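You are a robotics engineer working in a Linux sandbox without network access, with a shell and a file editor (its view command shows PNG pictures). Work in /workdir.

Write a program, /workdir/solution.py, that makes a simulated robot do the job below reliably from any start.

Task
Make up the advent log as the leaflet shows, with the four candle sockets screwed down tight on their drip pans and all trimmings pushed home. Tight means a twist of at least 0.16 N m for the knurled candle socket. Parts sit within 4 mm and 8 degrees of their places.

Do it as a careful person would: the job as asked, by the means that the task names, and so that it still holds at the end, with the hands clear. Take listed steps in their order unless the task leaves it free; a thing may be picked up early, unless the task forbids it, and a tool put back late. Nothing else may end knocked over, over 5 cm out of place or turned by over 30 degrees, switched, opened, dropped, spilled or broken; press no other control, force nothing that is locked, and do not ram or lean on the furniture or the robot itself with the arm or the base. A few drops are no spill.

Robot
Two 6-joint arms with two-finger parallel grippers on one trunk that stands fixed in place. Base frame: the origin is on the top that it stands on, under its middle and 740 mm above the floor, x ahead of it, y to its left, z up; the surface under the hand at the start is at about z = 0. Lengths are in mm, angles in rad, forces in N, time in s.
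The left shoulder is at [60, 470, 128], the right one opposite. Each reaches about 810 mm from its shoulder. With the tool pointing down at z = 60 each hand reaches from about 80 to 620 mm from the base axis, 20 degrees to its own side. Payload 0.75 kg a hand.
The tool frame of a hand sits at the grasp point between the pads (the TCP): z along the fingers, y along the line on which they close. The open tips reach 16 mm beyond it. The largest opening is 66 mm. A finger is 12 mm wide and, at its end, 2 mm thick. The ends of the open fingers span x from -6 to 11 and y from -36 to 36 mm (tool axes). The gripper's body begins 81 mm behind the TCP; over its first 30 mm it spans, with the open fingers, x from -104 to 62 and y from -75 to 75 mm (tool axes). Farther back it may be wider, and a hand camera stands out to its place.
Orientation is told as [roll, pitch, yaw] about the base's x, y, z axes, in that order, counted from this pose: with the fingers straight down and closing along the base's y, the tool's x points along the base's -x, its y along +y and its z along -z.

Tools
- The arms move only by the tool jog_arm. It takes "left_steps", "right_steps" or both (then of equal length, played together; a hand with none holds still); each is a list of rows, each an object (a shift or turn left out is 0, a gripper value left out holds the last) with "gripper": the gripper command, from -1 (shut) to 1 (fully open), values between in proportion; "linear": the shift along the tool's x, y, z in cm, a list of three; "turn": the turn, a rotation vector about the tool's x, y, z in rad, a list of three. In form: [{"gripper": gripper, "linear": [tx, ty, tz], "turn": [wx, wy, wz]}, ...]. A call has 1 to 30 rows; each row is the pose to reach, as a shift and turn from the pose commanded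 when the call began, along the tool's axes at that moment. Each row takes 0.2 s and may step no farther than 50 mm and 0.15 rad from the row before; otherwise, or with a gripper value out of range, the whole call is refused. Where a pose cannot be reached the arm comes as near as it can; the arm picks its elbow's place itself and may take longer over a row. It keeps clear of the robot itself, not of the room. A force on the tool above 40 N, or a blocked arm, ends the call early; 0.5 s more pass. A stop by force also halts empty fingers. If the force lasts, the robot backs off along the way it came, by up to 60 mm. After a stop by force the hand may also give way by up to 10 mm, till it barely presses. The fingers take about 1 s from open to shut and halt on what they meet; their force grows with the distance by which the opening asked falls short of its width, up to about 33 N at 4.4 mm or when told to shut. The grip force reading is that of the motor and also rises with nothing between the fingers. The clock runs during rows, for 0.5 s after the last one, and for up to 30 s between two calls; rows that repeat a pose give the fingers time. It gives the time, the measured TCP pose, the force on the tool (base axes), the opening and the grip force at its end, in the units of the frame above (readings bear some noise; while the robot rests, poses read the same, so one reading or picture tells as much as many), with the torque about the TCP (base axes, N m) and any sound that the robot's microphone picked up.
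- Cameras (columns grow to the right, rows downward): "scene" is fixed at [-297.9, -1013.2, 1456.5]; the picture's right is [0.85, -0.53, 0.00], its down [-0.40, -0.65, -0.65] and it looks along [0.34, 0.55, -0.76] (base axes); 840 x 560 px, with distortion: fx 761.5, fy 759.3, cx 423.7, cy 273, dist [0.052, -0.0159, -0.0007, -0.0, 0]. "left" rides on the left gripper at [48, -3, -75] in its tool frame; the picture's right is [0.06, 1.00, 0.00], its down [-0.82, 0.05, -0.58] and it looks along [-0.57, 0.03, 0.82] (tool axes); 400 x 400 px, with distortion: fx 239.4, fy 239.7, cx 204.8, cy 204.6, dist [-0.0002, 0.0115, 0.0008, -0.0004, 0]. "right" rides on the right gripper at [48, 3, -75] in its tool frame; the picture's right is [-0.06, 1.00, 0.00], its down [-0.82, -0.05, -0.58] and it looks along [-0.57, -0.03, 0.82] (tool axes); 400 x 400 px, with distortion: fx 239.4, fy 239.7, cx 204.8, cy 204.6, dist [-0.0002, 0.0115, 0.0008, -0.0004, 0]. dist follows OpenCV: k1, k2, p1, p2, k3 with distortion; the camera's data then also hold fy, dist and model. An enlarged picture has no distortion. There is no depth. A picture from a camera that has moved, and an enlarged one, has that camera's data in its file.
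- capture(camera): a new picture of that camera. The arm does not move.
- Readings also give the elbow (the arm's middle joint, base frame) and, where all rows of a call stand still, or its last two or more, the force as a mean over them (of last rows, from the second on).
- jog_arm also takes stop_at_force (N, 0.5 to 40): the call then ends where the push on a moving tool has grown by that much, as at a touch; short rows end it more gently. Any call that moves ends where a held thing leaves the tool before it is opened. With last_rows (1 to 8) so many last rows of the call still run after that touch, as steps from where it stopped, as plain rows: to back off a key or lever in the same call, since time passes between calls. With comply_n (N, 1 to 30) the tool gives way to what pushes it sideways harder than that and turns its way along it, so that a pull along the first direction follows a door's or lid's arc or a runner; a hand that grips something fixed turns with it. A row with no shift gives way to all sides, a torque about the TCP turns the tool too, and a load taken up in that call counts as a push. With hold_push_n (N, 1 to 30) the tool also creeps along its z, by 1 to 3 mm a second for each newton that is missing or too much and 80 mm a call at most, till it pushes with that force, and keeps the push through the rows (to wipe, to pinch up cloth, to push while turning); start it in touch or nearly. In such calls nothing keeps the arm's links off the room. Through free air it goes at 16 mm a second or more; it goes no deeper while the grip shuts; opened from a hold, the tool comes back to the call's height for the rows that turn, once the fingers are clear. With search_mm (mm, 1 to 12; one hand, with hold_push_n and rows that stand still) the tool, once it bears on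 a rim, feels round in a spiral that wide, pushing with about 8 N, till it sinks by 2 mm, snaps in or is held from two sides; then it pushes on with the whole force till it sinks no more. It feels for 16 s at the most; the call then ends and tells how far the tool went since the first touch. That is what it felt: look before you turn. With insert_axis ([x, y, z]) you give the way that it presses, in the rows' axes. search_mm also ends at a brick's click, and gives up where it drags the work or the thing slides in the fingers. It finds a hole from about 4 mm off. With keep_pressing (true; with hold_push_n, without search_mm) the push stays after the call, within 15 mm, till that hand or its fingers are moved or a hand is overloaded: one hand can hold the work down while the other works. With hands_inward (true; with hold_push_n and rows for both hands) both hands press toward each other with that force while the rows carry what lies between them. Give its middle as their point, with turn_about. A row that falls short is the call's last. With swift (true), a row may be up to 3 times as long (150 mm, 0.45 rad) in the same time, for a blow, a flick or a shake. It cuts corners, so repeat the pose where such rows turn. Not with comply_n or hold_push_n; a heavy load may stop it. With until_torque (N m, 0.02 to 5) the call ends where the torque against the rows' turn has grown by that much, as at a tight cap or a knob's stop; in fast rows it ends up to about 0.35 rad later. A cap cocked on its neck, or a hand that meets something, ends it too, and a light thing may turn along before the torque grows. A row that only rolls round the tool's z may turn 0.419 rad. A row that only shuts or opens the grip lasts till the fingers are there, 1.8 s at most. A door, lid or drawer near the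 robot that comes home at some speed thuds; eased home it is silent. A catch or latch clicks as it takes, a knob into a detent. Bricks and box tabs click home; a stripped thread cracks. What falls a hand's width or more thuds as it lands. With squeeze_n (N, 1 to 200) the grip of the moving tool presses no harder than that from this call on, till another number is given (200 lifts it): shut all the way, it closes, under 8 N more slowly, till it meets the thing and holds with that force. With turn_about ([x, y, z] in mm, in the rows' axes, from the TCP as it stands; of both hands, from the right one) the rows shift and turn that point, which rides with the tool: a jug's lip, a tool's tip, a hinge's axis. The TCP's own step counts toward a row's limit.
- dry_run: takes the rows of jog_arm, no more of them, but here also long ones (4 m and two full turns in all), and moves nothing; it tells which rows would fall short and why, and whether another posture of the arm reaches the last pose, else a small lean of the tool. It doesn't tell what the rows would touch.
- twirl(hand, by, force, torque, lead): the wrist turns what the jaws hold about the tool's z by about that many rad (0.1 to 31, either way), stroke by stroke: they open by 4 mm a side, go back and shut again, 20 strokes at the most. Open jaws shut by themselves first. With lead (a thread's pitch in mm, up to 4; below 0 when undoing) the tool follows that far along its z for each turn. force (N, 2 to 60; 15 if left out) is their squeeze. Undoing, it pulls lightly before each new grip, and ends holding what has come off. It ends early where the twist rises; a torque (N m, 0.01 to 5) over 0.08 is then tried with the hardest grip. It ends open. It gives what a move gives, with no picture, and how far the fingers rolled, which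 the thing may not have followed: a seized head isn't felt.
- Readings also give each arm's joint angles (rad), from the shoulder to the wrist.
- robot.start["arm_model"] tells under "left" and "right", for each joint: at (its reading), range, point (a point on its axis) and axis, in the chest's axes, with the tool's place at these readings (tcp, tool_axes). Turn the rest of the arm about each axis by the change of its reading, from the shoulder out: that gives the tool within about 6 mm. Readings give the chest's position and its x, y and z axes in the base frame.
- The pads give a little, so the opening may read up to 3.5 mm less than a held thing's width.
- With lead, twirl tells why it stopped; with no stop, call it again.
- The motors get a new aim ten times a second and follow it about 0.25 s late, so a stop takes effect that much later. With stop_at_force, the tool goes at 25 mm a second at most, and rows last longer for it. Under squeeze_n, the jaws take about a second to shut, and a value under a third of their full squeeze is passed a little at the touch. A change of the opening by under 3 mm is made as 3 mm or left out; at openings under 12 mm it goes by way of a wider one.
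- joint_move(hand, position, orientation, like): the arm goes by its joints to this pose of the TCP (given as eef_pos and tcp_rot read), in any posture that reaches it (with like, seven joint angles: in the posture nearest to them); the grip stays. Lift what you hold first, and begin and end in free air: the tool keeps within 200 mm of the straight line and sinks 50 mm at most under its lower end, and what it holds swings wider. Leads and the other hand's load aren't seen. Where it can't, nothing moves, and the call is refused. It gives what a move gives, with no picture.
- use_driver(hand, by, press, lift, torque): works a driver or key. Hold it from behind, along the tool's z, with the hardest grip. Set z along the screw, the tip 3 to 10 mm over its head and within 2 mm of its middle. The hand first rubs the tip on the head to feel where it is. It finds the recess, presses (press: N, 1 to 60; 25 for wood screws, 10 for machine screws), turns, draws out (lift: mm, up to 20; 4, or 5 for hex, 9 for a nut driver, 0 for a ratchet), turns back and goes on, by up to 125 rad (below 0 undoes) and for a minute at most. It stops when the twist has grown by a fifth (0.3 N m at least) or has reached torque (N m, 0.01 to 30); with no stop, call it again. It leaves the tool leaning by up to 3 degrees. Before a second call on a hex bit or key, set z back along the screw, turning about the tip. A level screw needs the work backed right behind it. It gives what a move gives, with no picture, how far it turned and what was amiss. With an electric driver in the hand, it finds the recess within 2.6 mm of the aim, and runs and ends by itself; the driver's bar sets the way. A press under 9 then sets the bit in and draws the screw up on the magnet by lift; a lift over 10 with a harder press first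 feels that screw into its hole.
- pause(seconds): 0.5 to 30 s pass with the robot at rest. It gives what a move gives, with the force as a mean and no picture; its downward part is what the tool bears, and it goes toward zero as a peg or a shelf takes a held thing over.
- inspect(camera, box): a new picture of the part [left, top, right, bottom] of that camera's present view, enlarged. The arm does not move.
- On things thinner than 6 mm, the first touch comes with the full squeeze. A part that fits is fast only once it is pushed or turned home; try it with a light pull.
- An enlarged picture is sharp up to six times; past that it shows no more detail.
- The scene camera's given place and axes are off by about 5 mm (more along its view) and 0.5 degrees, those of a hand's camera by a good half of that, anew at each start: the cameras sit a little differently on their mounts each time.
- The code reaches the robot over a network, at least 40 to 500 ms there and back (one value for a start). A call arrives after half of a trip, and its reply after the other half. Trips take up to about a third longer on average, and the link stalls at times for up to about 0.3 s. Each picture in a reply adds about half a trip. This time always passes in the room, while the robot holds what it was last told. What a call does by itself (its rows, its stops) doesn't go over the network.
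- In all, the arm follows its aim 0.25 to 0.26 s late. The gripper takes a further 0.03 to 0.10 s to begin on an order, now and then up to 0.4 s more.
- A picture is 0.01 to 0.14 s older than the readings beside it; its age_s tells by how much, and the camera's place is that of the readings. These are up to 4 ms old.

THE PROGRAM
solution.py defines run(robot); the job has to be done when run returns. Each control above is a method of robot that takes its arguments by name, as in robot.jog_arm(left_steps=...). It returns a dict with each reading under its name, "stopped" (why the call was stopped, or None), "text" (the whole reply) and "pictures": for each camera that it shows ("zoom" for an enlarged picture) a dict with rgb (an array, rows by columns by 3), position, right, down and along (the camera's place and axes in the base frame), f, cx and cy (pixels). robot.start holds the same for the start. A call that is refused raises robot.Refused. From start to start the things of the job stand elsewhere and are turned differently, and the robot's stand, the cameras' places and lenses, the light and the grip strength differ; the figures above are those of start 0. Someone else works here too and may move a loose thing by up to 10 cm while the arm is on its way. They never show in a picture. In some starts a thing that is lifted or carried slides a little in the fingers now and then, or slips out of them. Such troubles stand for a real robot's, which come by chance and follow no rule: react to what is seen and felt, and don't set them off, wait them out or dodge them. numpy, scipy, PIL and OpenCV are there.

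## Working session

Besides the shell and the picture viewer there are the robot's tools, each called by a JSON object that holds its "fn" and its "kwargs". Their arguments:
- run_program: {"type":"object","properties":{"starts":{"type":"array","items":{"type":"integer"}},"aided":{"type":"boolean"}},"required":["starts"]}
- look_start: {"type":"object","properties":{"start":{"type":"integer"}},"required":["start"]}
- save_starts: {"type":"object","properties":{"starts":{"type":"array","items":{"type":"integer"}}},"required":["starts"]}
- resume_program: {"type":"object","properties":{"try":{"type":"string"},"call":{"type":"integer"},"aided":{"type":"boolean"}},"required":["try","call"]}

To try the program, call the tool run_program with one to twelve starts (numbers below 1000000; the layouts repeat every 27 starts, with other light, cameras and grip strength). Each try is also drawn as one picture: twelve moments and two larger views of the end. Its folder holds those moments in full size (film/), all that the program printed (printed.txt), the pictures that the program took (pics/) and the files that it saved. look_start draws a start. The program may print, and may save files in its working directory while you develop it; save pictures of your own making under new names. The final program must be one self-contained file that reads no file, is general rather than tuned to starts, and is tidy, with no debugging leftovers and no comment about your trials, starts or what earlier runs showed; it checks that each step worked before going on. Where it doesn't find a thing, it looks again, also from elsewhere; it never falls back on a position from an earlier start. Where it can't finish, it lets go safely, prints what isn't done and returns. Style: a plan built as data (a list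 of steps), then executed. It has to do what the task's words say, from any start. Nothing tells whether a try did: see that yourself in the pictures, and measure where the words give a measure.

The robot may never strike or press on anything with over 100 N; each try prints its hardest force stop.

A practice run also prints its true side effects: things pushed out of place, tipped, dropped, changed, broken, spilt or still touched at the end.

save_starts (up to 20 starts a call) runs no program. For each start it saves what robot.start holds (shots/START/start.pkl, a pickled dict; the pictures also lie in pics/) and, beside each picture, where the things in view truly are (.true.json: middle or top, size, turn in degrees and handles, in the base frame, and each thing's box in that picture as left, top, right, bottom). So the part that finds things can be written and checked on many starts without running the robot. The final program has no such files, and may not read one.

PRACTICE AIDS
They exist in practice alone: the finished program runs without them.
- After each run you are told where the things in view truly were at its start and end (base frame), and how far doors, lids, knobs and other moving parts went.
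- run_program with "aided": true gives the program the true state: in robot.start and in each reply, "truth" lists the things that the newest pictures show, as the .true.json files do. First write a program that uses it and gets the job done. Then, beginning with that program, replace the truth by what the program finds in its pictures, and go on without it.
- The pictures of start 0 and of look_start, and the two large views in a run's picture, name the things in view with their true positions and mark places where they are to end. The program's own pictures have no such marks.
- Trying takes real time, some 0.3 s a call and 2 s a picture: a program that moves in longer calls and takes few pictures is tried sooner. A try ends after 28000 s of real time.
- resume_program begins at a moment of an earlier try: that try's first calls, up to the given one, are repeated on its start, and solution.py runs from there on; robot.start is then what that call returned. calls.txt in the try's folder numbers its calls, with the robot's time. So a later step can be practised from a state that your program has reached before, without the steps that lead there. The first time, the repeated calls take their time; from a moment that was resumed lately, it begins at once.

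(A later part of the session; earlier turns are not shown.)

```bash
cd /workdir && cat src/f_motion.py src/g_world.py src/h_grasp.py
```

```text
# ------------------------------------------------------------------- moving

TABLE = block((-400, -900, -100), (1100, 900, 0))
FIXTURES = [TABLE, Solid(rings([(0, 56), (700, 56)], 8)), block((745, -900, 0), (1100, 900, 900))] + [
    Solid(rings(profile, 12) + (60, 470 * side, 0)) for side in SIDES.values()
    for profile in ([(0, 117), (86, 117)], [(86, 66), (170, 66)])]


def arm_solids(arm):
    """The forearm, hand and fingers of an arm as it stands."""
    tool, places, axes = arm.chain.forward(arm.true_angles())
    forearm = FOREARM.at(frame(turn_onto(Z, axes[3]), places[2]))
    return [forearm] + [solid.at(tool) for solid in BODY] + finger_solids(tool, arm.gap)


def room_for(arm, q, solids, gap=None, load=None, limit=30.0):
    """The clearance of the arm, its hand and the balls of a load, at each set of joint angles."""
    tool, places, _ = arm.chain.forward(np.atleast_2d(q))
    balls = hand_balls(arm.gap if gap is None else gap)
    if load is not None:
        balls = np.concatenate([balls, load])
    t = np.linspace(0, 1, 8)[:, None]
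    points = np.concatenate([apply(tool, balls[:, :3]), places[:, 2:3] * (1 - t) + places[:, 4:5] * t], 1)
    return clearance(points, np.r_[balls[:, 3], np.full(8, 34.0)], solids, limit)


def solve_all(arm, tools, spare=0.1):
    """Joint angles for each tool pose, in both wrist postures: (index of the pose, angles)."""
    both = [arm.chain.solve(tools, np.full(6, roll)) for roll in (0, np.pi)]
    q, index = np.concatenate(both), np.tile(np.arange(len(tools)), 2)
    good = arm.chain.within_limits(q, spare) & (q[:, 2] > 0.4) & (np.abs(q[:, 4]) > 0.25) & (np.abs(q[:, 3]) < 2.0)
    return index[good], q[good]


def effort(a, b):
    return np.abs(a - b) @ (1.0, 1.0, 0.7, 0.6, 0.4, 0.25)


def clear_swing(arm, a, b, solids, load, needed):
    """Whether the joints can go straight from a to b with the room that is needed at each posture."""
    q = np.linspace(a, b, 3 + int(25 * effort(a, b)))
    return all(np.all(room_for(arm, some, solids, load=load, limit=21.0) >= needed(some))
               for some in (q[1::3], np.delete(q, np.s_[1::3], 0)))


def stages(arm, a, b):
    """A swing, split into stages on which the tool neither strays nor sags much."""
    points = arm.chain.tool(np.linspace(a, b, 15))[:, :3, 3]
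    stray = norm(points - np.linspace(points[0], points[-1], 15)).max()
    if stray < 150 and points[:, 2].min() > points[[0, -1], 2].min() - 35:
        return [b]
    return stages(arm, a, (a + b) / 2) + stages(arm, (a + b) / 2, b)


def refuges(arm, q):
    """Postures near q through which an arm may get out of a tight spot."""
    tool = arm.chain.tool(q)
    inward = unit((arm.chain.shoulder - tool[:3, 3]) * (1, 1, 0))
    across = np.cross(Z, inward)
    ways = unit([Z, Z + inward, inward, inward + across, inward - across, across + 0.3 * Z, 0.3 * Z - across,
                 -tool[:3, 2], -(tool @ arm.mount)[:3, 2]])
    moved = arm.chain.solve(shifted(tool, np.r_[50 * ways, 130 * ways]), q)
    return np.r_[moved, [q - rad([0, 25, 0, 0, 0, 0]), [q[0], -0.5, 1.7, *q[3:]], [q[0], -0.5, 1.7, 0, 1.6, q[5]]]]


def route(arm, goal, solids, load=None):
    """Joint-space way points to the goal that keep clear of everything."""
    start = arm.true_angles()
    nodes = np.r_[refuges(arm, start), refuges(arm, goal)]
    nodes = np.r_[[start, goal], nodes[arm.chain.within_limits(nodes, 0.06)]]
    room = room_for(arm, nodes, solids, load=load)
    for wish, rise in ((20.0, 80.0), (14.0, 40.0), (10.0, 15.0)):
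        def needed(q):
            """Less room than is wished for will do only near an end that has no more."""
            return np.minimum(wish, (room[:2] - 2.0 + rise * effort(q[:, None], nodes[:2])).min(1))

        costs = (0.3 + effort(nodes[:, None], nodes)) * np.outer(*[room >= needed(nodes)] * 2)
        checked = set()
        while True:
            lengths, before = dijkstra(costs, indices=1, return_predecessors=True)
            if np.isinf(lengths[0]):
                break
            way = [0]
            while way[-1] != 1:
                way.append(before[way[-1]])
            for a, b in set(zip(way, way[1:])) - checked:
                if not clear_swing(arm, nodes[a], nodes[b], solids, load, needed):
                    costs[a, b] = costs[b, a] = 0
                    break
                checked.add((a, b))
            else:
                return [stage for a, b in zip(way, way[1:]) for stage in stages(arm, nodes[a], nodes[b])]
    raise Trouble(f"no clear way for the {arm.name} arm")


def viewpoints(arm, target, directions, distances, solids, marks=None):
    """Clear joint angles from which the hand's camera sees the target: (angles, unit vectors to the camera)."""
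    eyes = (target + np.asarray(directions)[:, None] * np.asarray(distances, float)[:, None]).reshape(-1, 3)
    for mark in [target] if marks is None else marks:
        if len(eyes):
            eyes = eyes[~hidden(mark, eyes, [solid for solid in solids if solid.distance(mark) > 0])]
    rolls = turn(np.outer(np.arange(8) * np.pi / 4, Z))
    along = unit(target - eyes)
    cameras = camera_pose(eyes, target, np.cross(along, np.cross(along, [0.02, 0.01, 1.0])))
    cameras = (cameras[:, None] @ frame(rolls @ turn(X * -0.22))).reshape(-1, 4, 4)
    index, q = solve_all(arm, cameras @ inverse(arm.mount))
    return q, cameras[index, :3, 3]


def first_clear(arm, q, cost, solids, least, **options):
    """The index of the cheapest joint angles that leave enough room, or None."""
    order = np.argsort(cost)
    for begin in range(0, len(order), 60):
        batch = order[begin:begin + 60]
        good = room_for(arm, q[batch], solids, limit=least + 1.0, **options) >= least
        if good.any():
            return batch[good.argmax()]
    return None


def dome(elevations, count=16):
    """Unit vectors all round, at these elevations (degrees)."""
    azimuth, elevation = np.meshgrid(np.arange(count) * 2 * np.pi / count, rad(elevations))
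    return np.stack([np.cos(azimuth) * np.cos(elevation), np.sin(azimuth) * np.cos(elevation),
                     np.sin(elevation)], -1).reshape(-1, 3)


def load_of(arm):
    """The corners of what an arm holds, as balls in its tool's axes."""
    return None if arm.held is None else np.pad(apply(arm.grip, arm.held.kind.corners), ((0, 0), (0, 1)))


# ------------------------------------------------------------ the work table

STUDS = np.array([[6.7, y, 0] for y in (-150, -50, 50, 150)], float)
STUD_HEIGHT = 12.0
BOARD_PEGS = np.array([[x, y, 18] for x in (-102, -34, 34, 102) for y in (-62, 0)], float)
TRIMMINGS = (TREE, STAR, CONE, BAUBLE, FLOWER)
LOG = block((-76, -201, -LOG_HEIGHT), (76, 201, 0))
POST = Solid(rings([(0, 3), (STUD_HEIGHT, 3)], 6))
HOME = {PAN: (0.0, STUD_HEIGHT), SOCKET: (2.0, STUD_HEIGHT - 2.0), CANDLE: (17.0, 20.0),
        **{kind: (-18.0, 18.0) for kind in TRIMMINGS}}


@dataclass(eq=False)
class Site:
    """A place for a part: `point` is where its foot ends, `entry` how far above that it meets the mouth."""
    point: np.ndarray
    entry: float = 0.0
    tilt: float = 0.0
    final: bool = False
    yaw: float = 0.0
    cost: float = 0.0

    @property
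    def mouth(self):
        return self.point + Z * self.entry

    def holds(self, part, slack):
        """Whether a part stands straight in this place, at most so many mm too high."""
        x, y, z = part.foot + Z * part.bias - self.point
        return math.hypot(x, y) < 7 and z < slack and part.tilt < 0.12

    def misalignment(self, part):
        """The turn about the vertical that would make a star face the right way."""
        angle = self.yaw - math.atan2(part.pose[1, 0], part.pose[0, 0])
        return (angle + np.pi / 2) % np.pi - np.pi / 2 if part.kind is STAR else 0.0


class World:
    """What is known of the things on the table."""

    def __init__(self, log):
        self.log, self.parts = log, []
        self.fixtures = {}

    def fixed(self):
        y = self.log[1, 3]
        solids = FIXTURES + [LOG.at(self.log), block((205, y - 750, 0), (525, y - 424, 32)),
                             block((235, y - 720, 0), (490, y - 445, 80)), block((285, y + 460, 0), (490, y + 700, 55))]
        if not self.fixtures:
            return solids + [block((180, y + 220, 0), (540, y + 460, 110)), block((180, y - 440, 0), (540, y - 200, 105)),
                             Solid([(x, y + side, z) for side in (-250, 250)
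                                    for x, z in ((490, 0), (745, 0), (625, 275), (745, 275))])]
        return solids + [solid for part in self.fixtures.values() for solid in part.solids]

    def solids(self, *without):
        posts = [*apply(self.log, STUDS)]
        if self.fixtures:
            posts += [*apply(self.fixtures[LEFT_BOARD].pose, BOARD_PEGS)]
        return (self.fixed() + [POST.at(frame(position=point)) for point in posts]
                + [solid for part in self.parts if part not in without for solid in part.solids])

    def holes(self, *without):
        """The mouths of the log's empty holes."""
        feet = np.array([part.foot for part in self.parts if part not in without] + [np.zeros(3)])
        holes = apply(self.log, LOG_HOLES)
        return holes[norm(holes[:, None] - Z * 15 - feet).min(1) > 12]

    def loose(self, kind):
        return [part for part in self.parts if part.kind is kind and not part.home]

    def elbow_room(self, part):
        """How far a part lies from the log, as far as that matters, or much more if it was found to be stuck."""
        return min(LOG.at(self.log).distance(part.middle), 70.0) + 100.0 * part.stuck

    def is_taken(self, site, part):
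        """Whether another loose part is where this one has to go."""
        return any(norm((other.middle - site.point)[:2]) < 24 and other.middle[2] > LOG_HEIGHT
                   for other in self.parts if other is not part and not other.home)

    def move_log(self, change):
        """The log has been shifted, and with it all that stands on it."""
        for part in self.parts:
            if LOG.at(self.log).distance(part.foot) < 25 and part.middle[2] > LOG_HEIGHT:
                part.pose = change @ part.pose
        self.log = change @ self.log

    def home(self, kind, x, y):
        height, entry = HOME[kind]
        return Site(apply(self.log, (x, y, height)), entry, final=True,
                    yaw=math.atan2(self.log[1, 1], self.log[0, 1]))

    def stands(self, part, goal):
        """Free places where a part can be put down to be taken anew."""
        kind, y = part.kind, self.log[1, 3]
        table = [np.array([x, y + dy, 0.0]) for x in (160, 200, 240) for dy in range(-160, 161, 40)]
        ledge = [apply(self.log, (-54, dy, 0)) for dy in (-125, -75, -25, 25, 75, 125)]
        sites = []
        if kind in TRIMMINGS:
            sites += [Site(mouth - Z * 11, 11.0) for mouth in self.holes(part)]
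        elif kind is PAN:
            sites += [Site(point) for point in table]
        else:
            sites += [Site(point, cost=0.8 * (kind is CANDLE)) for point in ledge + table]
        if kind is CANDLE:
            sites += [Site(other.foot + Z * 19, 16.0) for other in self.parts if other.kind is SOCKET and other.home]
        if kind is not PAN and part.tilt > 0.3:
            sites += [Site(point, tilt=rad(kind.rests[kind is not SOCKET]), cost=0.3) for point in table]
        bodies = [solid for other in self.parts if other is not part for solid in other.solids]
        free = []
        for site in sites:
            reach = max(kind.middle[2], 30) + 15 if site.tilt else norm(kind.corners[:, :2]).max() + 5
            column = site.mouth + np.outer([12, 30, 50], Z) + Z * 6 * (site.entry > 0)
            here = norm((part.foot - site.point)[:2]) < 8 or (site.tilt and norm((part.middle - site.point)[:2]) < 30)
            if not here and clearance(column[None], reach, bodies)[0] > -6 * (kind is CANDLE and site.entry > 0):
                free.append(site)
        return free

    def settle(self, part):
        """Set a lying part right on what bears it, and note how much higher it was seen."""
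        part.bias = 0.0
        if part.tilt > 0.3 or part.kind in (PAN, SOCKET):
            corners = apply(part.pose, part.kind.corners)
            heights = np.arange(-8, 8.1, 0.5)
            gaps = clearance(corners + heights[:, None, None] * Z, 0.0, self.fixed())
            if gaps.min() < 0 < gaps.max():
                part.bias = -heights[np.argmax(gaps > 0)]
                part.pose = shifted(part.pose, -Z * part.bias)


# ----------------------------------------------------------------- grasping

FINGER_MIDDLE = 3.0
SPINS = frame(turn(np.outer(np.arange(32) * np.pi / 16, Z)))
BACK_OFF = 60.0


@dataclass
class Grasps:
    """Ways to hold one kind of part: tool poses in its axes, with their widths, pitches and costs."""
    tools: np.ndarray
    widths: np.ndarray
    pitches: np.ndarray
    costs: np.ndarray
    best: np.ndarray


@functools.cache
def grasps_of(kind):
    rows, depths = [], ((7.5, 0.1), (11, 0.25), (3, 0))
    pitches = rad(np.r_[np.arange(-112.5, 113, 7.5), np.outer((-1, 1), (125, 137, 150, 165)).ravel(), 180])
    for grip in kind.grips:
        for skew, spin in itertools.product(rad(grip.skews), rad(grip.spins)):
            plain = not skew and spin == rad(grip.spins[0])
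            for pitch, (depth, cost) in itertools.product(pitches if plain else rad(np.r_[-135:-44:15, 45:136:15]),
                                                          depths[:None if plain else 2]):
                middle = 0.0 if kind is SOCKET and abs(pitch) < 0.01 else FINGER_MIDDLE
                facing = turn(Z * spin) @ turn(X * skew) @ turn(Y * pitch) @ DOWN
                tool = frame(facing, Z * grip.height) @ frame(position=(-middle, 0, -depth))
                shut, wide = hand_balls(grip.width + 3), hand_balls(grip.width + 6)
                way = tool @ frame(position=np.outer((-10, -20, -35), Z))
                if min(clearance(apply(tool, shut[:, :3])[None], shut[:, 3], kind.solids)[0],
                       clearance(apply(way, wide[:, :3]), wide[:, 3], kind.solids).min()) > 0:
                    rows.append((tool, grip.width, pitch, grip.cost + cost + 0.35 * abs(pitch) + 0.1 * (not plain),
                                 not grip.cost))
    return Grasps(*map(np.array, zip(*rows)))


def resting_poses(part):
    """A part's pose, and those that look the same."""
    if part.kind is STAR:
        return part.pose @ SPINS[::16]
    level = unit(np.cross(Z, part.axis)) if part.tilt > 0.02 else unit(np.cross(part.axis, X))
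    return frame(np.stack([np.cross(level, part.axis), level, part.axis], 1), part.foot) @ SPINS


def site_poses(kind, site):
    if site.tilt:
        poses = frame(turn(Y * site.tilt)) @ frame(turn(Z * np.pi / 2 * (kind is STAR))) @ SPINS[::16]
        poses = shifted(poses, -apply(poses[0], kind.middle) * (1, 1, 0) + Z * (1 - apply(poses[0], kind.corners)[:, 2].min()))
        return shifted((SPINS[::2, None] @ poses).reshape(-1, 4, 4), site.point)
    return frame(turn(Z * site.yaw), site.point) @ SPINS[::16 if site.final and kind is STAR else 1]


def awkwardness(q):
    """The cost of a posture: stretched, near a singular wrist or near the limits."""
    return (1.5 * ramp(q[:, 2], 1.0, 0.4) ** 2 + 0.6 * ramp(np.abs(q[:, 4]), 0.7, 0.25) + 0.15 * np.abs(q[:, 3])
            + 0.02 * np.abs(q[:, 5]))


@dataclass
class Stance:
    """An arm at a part: the cost, the joint angles, the part's pose (from the site, if any) and how wide the fingers open."""
    cost: float
    q: np.ndarray
    pose: np.ndarray
    opening: float


def stances(arm, kind, poses, allowed, solids, origin, failed):
    """For each allowed grasp that the arm can take on one of the poses, the best stance; `failed` hops are shunned."""
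    grasps = grasps_of(kind)
    k, j = (index.ravel() for index in np.meshgrid(np.arange(len(poses)), np.flatnonzero(allowed)))
    tools = poses[k] @ grasps.tools[j]
    steep = np.flatnonzero((tools[:, 2, 2] < 0.02) & (np.abs(tools[:, 2, 1]) < 0.65))
    index, q = solve_all(arm, tools[steep], 0.12)
    index = steep[index]
    back = frame(position=-Z * BACK_OFF)
    for way in (tools @ back, shifted(tools, Z * 70)):
        far = arm.chain.solve(way[index], q)
        good = arm.chain.within_limits(far, 0.08) & (far[:, 2] > 0.35) & (np.abs(far - q).max(1) < 0.9)
        index, q = index[good], q[good]
    tools, k, j = tools[index], k[index], j[index]
    solids = [solid for solid in solids if solid.distance(poses[0, :3, 3]) < 260]
    cost = awkwardness(q) + 0.25 * (1 + tools[:, 2, 2]) + 0.8 * np.abs(tools[:, 2, 1])
    for stance in (stance for hop in failed if hop.arm is arm for stance in (hop.pick, hop.place)):
        cost += 0.7 * ramp(effort(q, stance.q), 0.7, 0.2)

    def room(chosen, gaps, moved):
        points = apply(moved, hand_balls(0)[:, :3])
        points += moved[:, None, :3, 1] * FINGER_SIDES[:, None] * gaps[:, None, None] / 2
        return clearance(points, hand_balls(0)[:, 3], solids, 10.0) if chosen.any() else np.zeros(0)

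    best = {}
    for margin, penalty in ((7.0, 0.0), (4.5, 0.25), (2.5, 0.7)):
        gaps = np.minimum(grasps.widths[j] + 2 * margin, OPEN)
        known = np.array([best[i].cost if i in best else np.inf for i in range(len(grasps.costs))])
        alive, least = cost + penalty < known[j], np.full(len(j), 10.0)
        for moved, spare in ((tools, -7), (shifted(tools, Z * 7), 0), (shifted(tools, Z * 35), 0),
                             (tools @ frame(position=-Z * 25), 0), (tools @ back, 4)):
            gap = room(alive, gaps[alive], moved[alive])
            least[alive] = np.minimum(least[alive], np.where(gap > 0.3, 10, 3 + 1.5 * gap) if spare < 0 else gap - spare)
            alive &= least > -1.5
        total = cost + penalty + 0.7 * (1 - least / 10) ** 2 + 0.8 * ramp(least, 3, -1.5) * 2
        for i in np.flatnonzero(alive):
            if j[i] not in best or total[i] < best[j[i]].cost:
                best[j[i]] = Stance(total[i], q[i], shifted(poses[k[i]], -origin), gaps[i])
    return best


@dataclass
class Hop:
    """One pick and place."""
    cost: float
    arm: Arm
    grasp: int
    pick: Stance
    place: Stance
    site: Site


STEEPEST = {PAN: 0.3, SOCKET: 0.01, CANDLE: 0.8}


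def plan_hop(arms, world, part, goal, failed=()):
    """The next hop on a part's best way to its goal, or None."""
    kind, solids, grasps = part.kind, world.solids(part), grasps_of(part.kind)
    numbers = np.arange(len(grasps.costs))
    costs = grasps.costs + sum(0.4 * (grasps.widths == grasps.widths[hop.grasp]) for hop in failed)

    def options(poses, allowed, origin=0.0):
        return {arm: stances(arm, kind, poses, np.isin(numbers, list(allowed[arm])), solids, origin, failed)
                for arm in arms}

    def join(picks, places, site):
        hops = [Hop(costs[j] + picks[arm][j].cost + places[arm][j].cost + site.cost,
                    arm, j, picks[arm][j], places[arm][j], site)
                for arm in arms for j in picks[arm] if j in places[arm]]
        return min(hops, key=lambda hop: hop.cost, default=None)

    def lower(site):
        return 1.0 + site.cost + norm((site.point - goal.point)[:2]) / 500 + 2.6 * (site.tilt > 0)

    final = numbers[grasps.best & (np.abs(grasps.pitches) < STEEPEST.get(kind, 0.55))]
    starts = options(resting_poses(part), dict.fromkeys(arms, numbers))
    ends = options(site_poses(kind, goal), dict.fromkeys(arms, final), goal.point)
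    best = join(starts, ends, goal)
    if best and goal.holds(part, goal.entry - 3):
        return best
    least = best.cost if best else np.inf
    floor = min((costs[j] + stance.cost for arm in arms for j, stance in starts[arm].items()), default=np.inf)
    for site in sorted(world.stands(part, goal), key=lower):
        if lower(site) + floor + 0.6 >= least:
            break
        poses = site_poses(kind, site)
        first = join(starts, options(poses, starts, site.point), site)
        if first is None:
            continue
        second = None if site.tilt else join(options(poses, ends), ends, goal)
        total = lower(site) - site.cost + first.cost + (second.cost if second else 0.4 if site.tilt else 2.5)
        if total < least:
            best, least = first, total
    return best


@dataclass
class Stroke:
    """A stroke of the shut fingers that pushes a part along the table by `shift`."""
    arm: Arm
    q: np.ndarray
    first: np.ndarray
    last: np.ndarray
    shift: np.ndarray


def ways_out(world, part, solids):
    """The shifts by which a part can slide over the table into the open, the best first."""
    corners = apply(part.pose, part.kind.corners)
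    shifts = (dome([0]) @ world.log[:3, :3].T)[:, None] * np.arange(10, 181, 10.0)[:, None]
    least = min(clearance(corners[None] + Z * 3, 0.0, solids)[0], -1) - 2
    free = clearance(corners + Z * 3 + shifts[..., None, :], 0.0, solids).reshape(shifts.shape[:2]) > least
    ends = np.array([part.foot, part.middle]) + shifts[..., None, :]
    room = clearance(ends, 0.0, [solid for solid in solids if solid is not TABLE], 50.0).reshape(free.shape)
    cost = norm(shifts) / 150 - room / 15 + 2 * ramp(ends[..., 1, 0], 480, 650) + 2 * ramp(ends[..., 1, 0], 170, 70)
    cost[~np.logical_and.accumulate(free, 1) | (norm(shifts) < 35) | (corners[:, 2].min() > 6)] = np.inf
    return [shifts[i, cost[i].argmin()] for i in np.argsort(cost.min(1)) if np.isfinite(cost[i].min())]


def plan_stroke(arms, world, part):
    """A stroke that brings a part out of a tight spot, or None."""
    solids, balls = world.solids(part), hand_balls(0)
    leans = [turn_onto(Z, up) for up in np.r_[[Z], dome((75, 60, 45), 8)]]
    for shift in ways_out(world, part, solids):
        way = unit(shift)
        facings = (frame(leans)[:, None] @ SPINS[::4] @ frame(turn_onto(X, way) @ DOWN)).reshape(-1, 4, 4)
        tips = np.array([part.middle - back * way + aside * np.cross(Z, way) - down * Z for back, aside, down
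                         in itertools.product((30, 45, 60, 75), (0, -6, 6), (2, 8))])
        backs = np.repeat((part.middle - tips) @ way, len(facings))
        first = (shifted(facings, tips[:, None]) @ frame(position=(-FINGER_MIDDLE, 0, -16))).reshape(-1, 4, 4)
        last = shifted(first, np.outer(backs - part.kind.size + norm(shift), way))
        room = clearance(apply(first, balls[:, :3]), balls[:, 3], part.solids, 10.0) - 2
        along = [first + share * (last - first) for share in (0, 1, 0.5, 0.25, 0.75, 0.12, 0.38, 0.62, 0.88)]
        for tools in along + [shifted(end, Z * rise) for end in (first, last) for rise in (20, 50)]:
            alive = np.flatnonzero(room > 0.5)
            room[alive] = np.minimum(room[alive], clearance(apply(tools[alive], balls[:, :3]), balls[:, 3], solids))
        choices, alive = [], np.flatnonzero(room > 0.5)
        for arm in arms:
            index, q = solve_all(arm, first[alive], 0.15)
            index, far = alive[index], arm.chain.solve(last[alive[index]], q)
            good = arm.chain.within_limits(far, 0.12) & (far[:, 2] > 0.4) & (np.abs(far - q).max(1) < 1.0)
            cost = awkwardness(q) + awkwardness(far) + 1 + first[index, 2, 2] + backs[index] / 100 + 2 / room[index]
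            choices += [(cost[i], Stroke(arm, q[i], first[index[i]], last[index[i]], shift)) for i in np.flatnonzero(good)]
        if choices:
            return min(choices, key=lambda choice: choice[0])[1]
    return None
```

```bash
cd /workdir && cat src/i_eyes.py src/d_calib.py; cat devtools.py
```

```text
# ------------------------------------------------------- looking and moving

LEAST_QUALITY = {PAN: 0.25, SOCKET: 0.25, CANDLE: 0.22, TREE: 0.17, STAR: 0.25, CONE: 0.13, BAUBLE: 0.25, FLOWER: 0.17}

# For the left arm, with y counted from the log's middle: eye, point on the log, the picture's top, its rise.
CALIBRATION_VIEWS = (
    ((375, 90, 390), (375, 0), (0, -1), 0.0), ((330, 170, 330), (375, 60), (0.5, -1), 0.0),
    ((300, 100, 340), (375, 40), (1, 0), 0.35), ((260, 40, 300), (375, 30), (-1, 0), 0.35),
    ((400, 230, 300), (375, 40), (0, 1), 0.0), ((370, 150, 260), (375, 100), (-1, -0.6), 0.3),
    ((200, 130, 220), (375, 80), (-1, 0.4), 0.3), ((420, 300, 240), (375, 100), (-0.3, 1), 0.1),
    ((230, 120, 190), (375, 100), (1, 0), 0.3))
SURVEY_POINTS = ((170, 50), (140, 250), (220, 430), (450, 460), (630, 420), (660, 230), (570, 270), (460, 290),
                 (470, 70), (310, 190), (300, 370))


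def misses_in(view, points, pixels):
    """How far pixels lie from where the points should show, in mm across the line of sight."""
    depths = apply(inverse(view.pose), points.reshape(-1, 3))[:, 2].reshape(points.shape[:-1] + (1,))
    return (pixels - view.project(points)) * depths / view.f


def holes_in(view, holes, solids):
    """Which of the holes a picture shows, and at which pixels."""
    eye = view.pose[:3, 3]
    dots = dark_dots(view, norm(view.on_level(np.full(2, len(view.rgb) / 2), LOG_HEIGHT) - eye))
    if len(dots):
        dots = dots[~hidden(view.on_level(dots, LOG_HEIGHT + 2), eye, solids)]
    misses = misses_in(view, holes[:, None], dots)
    hole, dot = np.nonzero(norm(misses) < 25)
    if len(hole):
        misses = misses[hole, dot]
        agreeing = norm(misses[:, None] - misses) < 4
        good = agreeing[np.argmax(agreeing.sum(1) - norm(misses) / 15)]
        hole, dot = hole[good], dot[good]
    return holes[hole], dots[dot]


def pan_in(view, pan, solids):
    """The middle of a pan, and the pixel at which a picture shows it."""
    scenes, axes = [(view, in_the_way(view, pan.middle, solids))], view.pose[:3, :3]
    tries = [fit(Part(PAN, shifted(pan.pose, axes @ shift)), scenes, (7, 5, 3, 2, 1.5, 1.2),
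                 (8, 8, 1, 1e-3, 1e-3, 1e-3), 1.5, 0.05, axes) for shift in np.r_[[np.zeros(3)], 7 * dome([0], 4)]]
    seen = max(tries, key=lambda part: part.score)
    say('   pan q %.2f' % seen.quality, seen.foot - pan.foot); REC[0].note([view], seen) #dev
    count = int(seen.quality > 0.22)
    return pan.middle[None][:count], view.project(seen.middle[None])[:count]


class Looker:
    """Moves the arms through free air, and keeps the world up to date with what their cameras see."""

    def __init__(self, robot):
        self.robot = robot; WORKER[:] = [self] #dev
        self.arms = left, right = [Arm(robot, name) for name in SIDES]
        left.partner, right.partner = right, left
        self.calibration = Calibration(self.arms)
        self.world = World(self.calibration.log)
        self.survey_views, self.refuted = [], []

    def obstacles(self, arm, *without):
        return self.world.solids(arm.held, *without) + arm_solids(arm.partner)

    def move(self, arm, q):
        for point in route(arm, q, self.obstacles(arm), load_of(arm)):
            if effort(point, arm.true_angles()) > 0.05:
                arm.swing(point)

    def park(self, arm):
        self.move(arm, arm.chain.solve(frame(DOWN, (250, 470 * arm.side, 300))))

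    def come_to(self, arm, tool, like):
        """Go to a pose among the things by way of a roomy one above it."""
        q = [like]
        for height in range(0, 101, 10):
            above = arm.chain.solve(shifted(tool, Z * height), q[-1])
            if not arm.chain.within_limits(above, 0.04) or (height and np.abs(above - q[-1]).max() > 0.3):
                break
            q.append(above)
        if len(q) < 2:
            raise Trouble(f"the {arm.name} arm cannot reach there")
        q = np.array(q[min(2, len(q) - 1):])
        self.move(arm, q[np.argmax(room_for(arm, q, self.obstacles(arm), load=load_of(arm), limit=24.0))])
        arm.glide(tool)

    def nearest_arm(self, point):
        return min(self.arms, key=lambda arm: norm(arm.chain.shoulder - point))

    def clear_views(self, arm, target, elevations, distance, marks=None, without=()):
        """The best clear posture for each place from which the camera sees the target: angles, lines, costs."""
        q, eyes = viewpoints(arm, target, dome(elevations), distance * np.array([0.85, 1.0, 1.25, 1.55]),
                             self.obstacles(arm, *without), marks)
        cost = (1.5 * np.abs(np.log(norm(eyes - target) / distance)) + 0.12 * effort(q, arm.true_angles())
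                + 1.5 * ramp(q[:, 2], 0.85, 0.4) ** 2)
        order = np.argsort(cost)[:900]
        order = order[room_for(arm, q[order], self.obstacles(arm), limit=23.0) >= 22]
        cost[order] += 0.02 * (60 - room_for(arm, q[order], arm_solids(arm.partner), limit=60.0))
        order = order[np.argsort(cost[order])]
        lines = unit(eyes[order] - target)
        first = np.unique(lines.round(2) + 0.0, axis=0, return_index=True)[1]
        return q[order[first]], lines[first], cost[order[first]]

    def look_down(self, arm, targets, wishes):
        """A picture of each target that can be seen, from about the direction that is wished for."""
        views = []
        for target, wish in zip(*np.broadcast_arrays(targets, wishes)):
            q, lines, cost = self.clear_views(arm, target, (88, 75, 62, 50, 38), 320)
            if len(q):
                with contextlib.suppress(Trouble):
                    self.move(arm, q[np.argmin(cost + 3 * angle_between(lines, wish))])
                    views.append(arm.look())
        return views

    def look_twice(self, arm, target, elevations, radius, marks=None, without=(), distance=190):
        """Two enlarged pictures of a place from well apart; the first elevation is the best."""
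        q, lines, cost = self.clear_views(arm, target, elevations, distance, marks, without)
        if not len(q):
            raise Trouble(f"the {arm.name} arm finds no place to look from")
        cost = cost + 1.2 * np.abs(np.arcsin(lines[:, 2]) - rad(elevations[0]))
        apart = norm(np.cross(lines[:, None], lines))
        pairs = 1.02 * cost[:, None] + cost + 1 / (apart + 0.02) + 0.1 * effort(q[:, None], q)
        for i in np.unravel_index(np.argmin(pairs), pairs.shape):
            self.move(arm, q[i])
            view = arm.look(target, radius)
            view.partner = arm.partner.pose
            yield view

    def register(self, views, marks, near):
        """Follow the log by the marks that pictures show, then shift each picture to agree with it at `near`.

        `marks` holds points of the log and their pixels for each picture. Gives the log's change of pose.
        """
        def change_of(values):
            return flat(*(near[:2] + values[:2]), values[2]) @ flat(*-near[:2], 0)

        def misses(values):
            return [misses_in(view, apply(change_of(values), points), pixels) for view, (points, pixels) in zip(views, marks)]

        values = least_squares(lambda values: np.r_[np.concatenate(misses(values)).ravel(), values / (10, 10, 0.01)],
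                               np.zeros(3), loss="soft_l1").x
        if norm(values * (1, 1, 150)) < 2:
            values = np.zeros(3)
        say('   reg', values[:2], '%.2f' % np.degrees(values[2]), [m.round(1).tolist() for m in misses(values)]) #dev
        for view, (points, _), miss in zip(views, marks, misses(values)):
            if len(points):
                view.pose = shifted(view.pose, -view.pose[:3, :2] @ np.average(miss, 0, 1 / (900 + norm(points - near) ** 2)))
        self.world.move_log(change_of(values))
        return change_of(values)

    def calibrate(self):
        """Learn each arm's errors, and where the log lies, from pictures of the log's holes."""
        for arm in self.arms:
            self.park(arm)
        for arm in self.arms:
            self.robot.tag = 'cal' #dev
            mirror, views, used = np.array([1, arm.side, 1]), [], 0
            for eye, point, top, rise in CALIBRATION_VIEWS:
                middle = Y * self.calibration.log[1, 3]
                camera = camera_pose(eye * mirror + middle, (*point, LOG_HEIGHT) * mirror + middle, (*top, 0) * mirror, rise)
                q = arm.chain.solve(shifted(camera, np.outer((0, 25, 50), Y * arm.side)) @ inverse(arm.mount))
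                q = q[arm.chain.within_limits(q, 0.03)]
                if len(q):
                    self.move(arm, q[0])
                    views.append(arm.look())
                    used += self.calibration.add(views[-1]) > 0
                    self.world.log = self.calibration.log
            self.park(arm)
            say(arm.name, 'cal', used, np.degrees(arm.zero), arm.mount[:3, 3] - arm.told_mount[:3, 3]) #dev
            if used < 5:
                raise Trouble(f"the {arm.name} camera did not find the log")
            arm.grey = grey_of(views)
            self.survey_views += views

    def scan(self, lean=0.0):
        """Pictures of the whole table, from above or leaning so much toward the robot."""
        views = []
        for arm in self.arms:
            targets = [(x, arm.side * y + self.world.log[1, 3], 10) for x, y in SURVEY_POINTS]
            views += self.look_down(arm, targets, Z - lean * X)
            self.park(arm)
        return views

    def survey(self):
        """Find the boards, the leaflet and all the parts."""
        self.robot.tag = 'survey' #dev
        views = self.scan()
        for view in views:
            self.calibration.add(view)
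        views, self.survey_views = views + self.survey_views, []
        for view in views:
            view.place()
            materials(view, view.pose[2, 3])
        for arm in self.arms:
            arm.grey = grey_of([view for view in views if view.arm is arm])
        world, y = self.world, self.calibration.log[1, 3]
        world.log = self.calibration.log
        world.fixtures = {kind: find_fixture(kind, x, y + side, views)
                          for kind, x, side in ((LEFT_BOARD, 364, 345), (RIGHT_BOARD, 364, -323), (LEAFLET, 528, 0))}
        say('log', world.log[:3, 3], np.degrees(world.log[1, 0]), [(f.foot, round(f.quality, 2)) for f in world.fixtures.values()]) #dev
        self.take_stock(STOCK, views, (400, y), (350, 540))

    def take_stock(self, kinds, views, centre, reach):
        """Add to the world whichever missing parts of these kinds the pictures show."""
        world = self.world
        known = [part for part in world.parts if part.sure]
        found = find_parts(kinds, views, world.fixed(), known, centre, reach)
        for part in found:
            world.settle(part)
        world.parts = sift(found + [part for part in world.parts if not part.sure], known, self.refuted)
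        [say(' found', brief(part), 's%.0f' % part.score) for part in found if part in world.parts] #dev

    def search(self, kind, near=None):
        """Look for a missing part: about where it was last seen, then all over the table."""
        self.robot.tag = 'search' #dev
        before = sum(part.kind is kind for part in self.world.parts)
        kinds = [other for other in STOCK if other.colour == kind.colour
                 and sum(part.sure and part.kind is other for part in self.world.parts) < STOCK[other]]
        if near is not None:
            arm = self.nearest_arm(near)
            self.park(arm.partner)
            views = self.look_down(arm, near * (1, 1, 0) + Z * 45 + 60 * dome([0], 4), Z + 0.35 * dome([0], 4))
            self.take_stock(kinds, views, near[:2], (180, 180))
        for lean in (0.0, 0.6):
            if sum(part.kind is kind for part in self.world.parts) == before:
                for arm in self.arms:
                    self.park(arm)
                self.take_stock(kinds, self.scan(lean), (400, self.world.log[1, 3]), (350, 540))

    def strike_off(self, part):
        self.world.parts.remove(part)
        self.refuted += [part] * (not part.sure)

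    def sight(self, part):
        """Look closely at a part and note how it lies, or strike it off; tells whether it is there."""
        self.robot.tag = 'sight ' + part.kind.name #dev
        arm = self.nearest_arm(part.middle)
        self.park(arm.partner)
        elevations = (48, 35, 62, 75, 88) if part.middle[2] > 40 else (60, 35, 48, 75, 88)
        try:
            views = list(self.look_twice(arm, part.middle, elevations, 75, without=[part]))
        except Trouble:
            if not part.sure:
                self.strike_off(part)
            raise
        solids = self.world.solids(part)
        scenes = [(view, in_the_way(view, part.middle, solids + arm_solids(arm.partner))) for view in views]
        seen = max(refine(part, scenes, (8, 6, 4, 3, 2, 1.5)), recognise(part.kind, part.middle, scenes, solids),
                   key=lambda part: credit(part, solids))
        say(' sight', brief(part), '->', brief(seen)); self.robot.note(views, seen) #dev
        if seen.quality < LEAST_QUALITY[part.kind]:
            self.strike_off(part)
            return False
        part.pose, part.quality, part.sure = seen.pose, seen.quality, True
        self.world.settle(part)
        return True


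# -------------------------------------------------------------- calibration

LOG_HOLES = np.array([[-50, -178, 0], [-50, -100, 0], [-50, 0, 0], [-50, 100, 0], [-50, 178, 0],
                      [50, -100, 0], [50, 0, 0], [50, 100, 0]], float)
LOG_HEIGHT = 36.2
LOG_LEAN = frame(turn(rad([-0.1, -0.3, 0])))


def disc(size):
    size = int(size) | 1
    return cv2.getStructuringElement(cv2.MORPH_ELLIPSE, (size, size))


def dark_dots(view, distance):
    """Pixel centres of drilled holes: small dark spots with bare wood all round."""
    width = 6.5 * view.f / distance
    rgb = cv2.GaussianBlur(view.rgb.astype("f"), (0, 0), 0.6)
    darkness = 1 - rgb[..., 0] / np.maximum(cv2.morphologyEx(rgb[..., 0], cv2.MORPH_CLOSE, disc(2 * width + 5)), 1)
    labels, _ = ndimage.label(darkness > 0.33)
    dots = []
    for label, (rows, columns) in enumerate(ndimage.find_objects(labels), 1):
        top, bottom, left, right = rows.start - 4, rows.stop + 4, columns.start - 4, columns.stop + 4
        if min(top, left) < 0 or max(bottom, right) > len(rgb):
            continue
        window = np.s_[top:bottom, left:right]
        spot = (labels[window] == label).astype("u1")
        ring = rgb[window][cv2.dilate(spot, disc(9)) > cv2.dilate(spot, disc(5))]
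        wood = (ring[:, 0] > 1.3 * ring[:, 2]) & (ring[:, 0] > 0.75 * np.median(ring[:, 0])) & (ring[:, 0] > 90)
        if spot.sum() < 3 or wood.mean() < 0.93 or darkness[window].max() < 0.42:
            continue
        weight = np.clip(darkness[window] - 0.08, 0, 0.45) * cv2.dilate(spot, disc(3))
        dots.append(np.add(ndimage.center_of_mass(weight)[::-1], (left, top)))
    return np.array(dots).reshape(-1, 2)


def match_pattern(points, pattern, near, reach, tolerance, swivel=0.35):
    """The flat pose, not far from `near`, that lays the most of a pattern on the points."""
    best, best_score = None, 0
    expected = apply(near, pattern)[:, :2]
    for (i, j), (k, m) in itertools.product(itertools.combinations(range(len(pattern)), 2),
                                            itertools.permutations(range(len(points)), 2)):
        a, b = expected[j] - expected[i], points[m, :2] - points[k, :2]
        yaw = math.atan2(a[0] * b[1] - a[1] * b[0], a @ b)
        if abs(yaw) > swivel or abs(norm(a) - norm(b)) > tolerance:
            continue
        pose = frame(turn(Z * yaw) @ near[:3, :3], near[:3, 3])
        pose[:2, 3] += (points[k, :2] + points[m, :2]) / 2 - apply(pose, (pattern[i] + pattern[j]) / 2)[:2]
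        shift = norm(pose[:3, 3] - near[:3, 3])
        misses = norm(apply(pose, pattern)[:, None, :2] - points[:, :2]).min(1)
        score = np.clip(1.5 - misses / tolerance, 0, 1).sum() - 0.3 * shift / reach
        if shift < reach and score > best_score:
            best, best_score = pose, score
    return best, best_score


class Calibration:
    """Finds the joints' zero errors, the cameras' mounts and the log's pose from pictures of its holes."""

    def __init__(self, arms):
        self.arms = list(arms)
        self.log = flat(375, 30, 0, LOG_HEIGHT)
        self.sightings = []
        self.values = np.zeros(3 + 22 * len(self.arms))

    def add(self, view):
        """Note the log's holes in a picture; gives how many were found."""
        dots = dark_dots(view, norm(view.pose[:3, 3] - self.log[:3, 3]))
        known = sum(seen.arm is view.arm for seen, _, _ in self.sightings)
        points = view.on_level(dots, self.log[2, 3])
        reach, tolerance, least = (120, 12, 6) if known == 0 else (60, 9, 5) if known < 4 else (15, 4, 2)
        pose, _ = match_pattern(points, LOG_HOLES, self.log, reach, tolerance)
        if pose is None:
            return 0
        misses = norm(apply(pose, LOG_HOLES)[:, None] - points)
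        found = misses.min(1) < 1.5 * tolerance
        if found.sum() < least:
            return 0
        self.sightings.append((view, LOG_HOLES[found], dots[misses.argmin(1)[found]]))
        self.solve()
        return found.sum()

    def use(self, values):
        self.log = flat(378 + 40 * values[0], 30 + 60 * values[1], 0.1 * values[2], LOG_HEIGHT) @ LOG_LEAN
        for arm, own in zip(self.arms, values[3:].reshape(-1, 22)):
            arm.zero = rad([0.8, 0.4, 0.4, 3, 2, 3]) * own[:6]
            arm.mount = nudged(arm.told_mount, np.r_[2.5 * own[6:9], rad(0.3) * own[9:12]])
            arm.flex = rad(own[12:15] * [0.02, 0.04, 0.1] + [0.036, -0.03, 0]) @ np.eye(6)[[1, 2, 4]]
            arm.gain = rad(own[15:17] * 0.08 - [0.16, 0.05]) @ np.eye(6)[[1, 2]]
            arm.chain.shoulder = arm.told.shoulder + own[17:20] * [2, 2.5, 1]
            arm.chain.footing = turn(np.r_[rad(0.15) * own[20:22], 0])

    def misses(self, values):
        """How far each hole lies from where it is expected (mrad)."""
        self.use(values)
        misses = []
        for arm in self.arms:
            own = [sighting for sighting in self.sightings if sighting[0].arm is arm]
            if own:
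                cameras = arm.chain.tool(arm.true_angles(np.array([view.q for view, _, _ in own]))) @ arm.mount
                for to_camera, (view, holes, dots) in zip(inverse(cameras) @ self.log, own):
                    local = apply(to_camera, holes)
                    misses.append(1000 * (local[:, :2] / local[:, 2:] - (dots - view.centre) / view.f))
        return np.concatenate(misses)

    def solve(self):
        def residuals(values):
            misses = self.misses(values) / 1.3
            return np.r_[(misses / (1 + (norm(misses)[:, None] / 3) ** 2) ** 0.25).ravel(), values]

        self.values = least_squares(residuals, self.values, method="lm", xtol=1e-4, ftol=1e-4).x
        self.use(self.values)
import os, pickle, resource, time, traceback
np.set_printoptions(precision=1,suppress=True,linewidth=170)
class Rec:
    def __init__(self,robot):
        self.r=robot;self.start=robot.start;self.Refused=robot.Refused;self.log=[];self.tag=None;self.n=0;self.truth=robot.start.get('truth');self.t=0;self.notes=[];REC.append(self)
    def __getattr__(self,name):
        def f(**k):
            self.n+=1
            try: r=getattr(self.r,name)(**k)
            except self.Refused as e: self.log.append((name,k,str(e),self.tag,self.n));say('REFUSED',name,e);raise
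            slim={a:b for a,b in r.items() if a!='truth' or self.n%1==0 and name=='inspect'}
            if r.get('pictures'):
                os.makedirs('raw',exist_ok=True);slim['pictures']={c:dict(p,rgb='raw/%d%s.png'%(self.n,c)) for c,p in r['pictures'].items()}
                for c,p in r['pictures'].items(): cv2.imwrite(slim['pictures'][c]['rgb'],np.asarray(p['rgb']),[16,1])
            self.log.append((name,k,slim,self.tag,self.n));self.truth=r.get('truth',self.truth);self.t=r.get('time_s',self.t);return r
        return f
    def note(self,views,*parts):
        for v in views:
            im=np.ascontiguousarray(v.rgb[...,::-1]).copy()
            for p in parts:
                for u in outline(p.kind,p.pose,v,[],2.5)[1]: cv2.circle(im,np.round(u*8).astype(int),6,(0,255,0),-1,cv2.LINE_AA,3)
            self.notes.append((self.n,self.tag,cv2.imencode('.jpg',im,[1,80])[1]))
    def save(self): pickle.dump((self.start,self.log),open('rec.pkl','wb'));pickle.dump(self.notes,open('notes.pkl','wb'));pickle.dump((self.start,SNAPS),open('snaps.pkl','wb'))
def run(robot):
    robot=Rec(robot);t=time.time()
    try: dev(robot)
    except BaseException: print(traceback.format_exc()[-1200:])
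    robot.save();open('log.txt','w').write('\n'.join(SAID));print('real %.0f s, cpu %.0f, %d MB'%(time.time()-t,time.process_time(),resource.getrusage(0).ru_maxrss/1024))
SAID=[];REC=[]
def say(*a): SAID.append(('%d %ds '%(REC[0].n,REC[0].t) if REC else '')+' '.join(str(x) for x in a))
def brief(p): return '%s %s t%.0f q%.2f'%(p.kind.name,p.middle,np.degrees(p.tilt),p.quality)
def extra(r): return str(r['stopped'])+' | '+' '.join(l for l in r['text'].split('\n') if not l.startswith(('left_','right_','chest','time_s','truth','left joints','right joints')))[:400]
SNAPS=[];WORKER=[]
def snap(label):
    if WORKER:
        w=WORKER[0];P=w.world.parts
        SNAPS.append(dict(n=REC[0].n,label=label,log=w.world.log,fix=[f.pose for f in w.world.fixtures.values()],cal=w.calibration.values,
          parts=[(p.kind.name,p.pose.copy(),p.quality,p.bias,bool(p.home)) for p in P],
          arms=[(a.q.copy(),a.gap,P.index(a.held) if a.held in P else None,a.grip,a.grey) for a in w.arms]))
_say=say
def say(*a):
    _say(*a)
    if a and isinstance(a[0],str) and a[0].strip() in('hop','TROUBLE','NO HOP','JOB','observe','RECOVER'): snap(SAID[-1])
def rgb_of(path,p):
    return cv2.imread(path+'/'+p['rgb']) if isinstance(p['rgb'],str) else p['rgb']
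```

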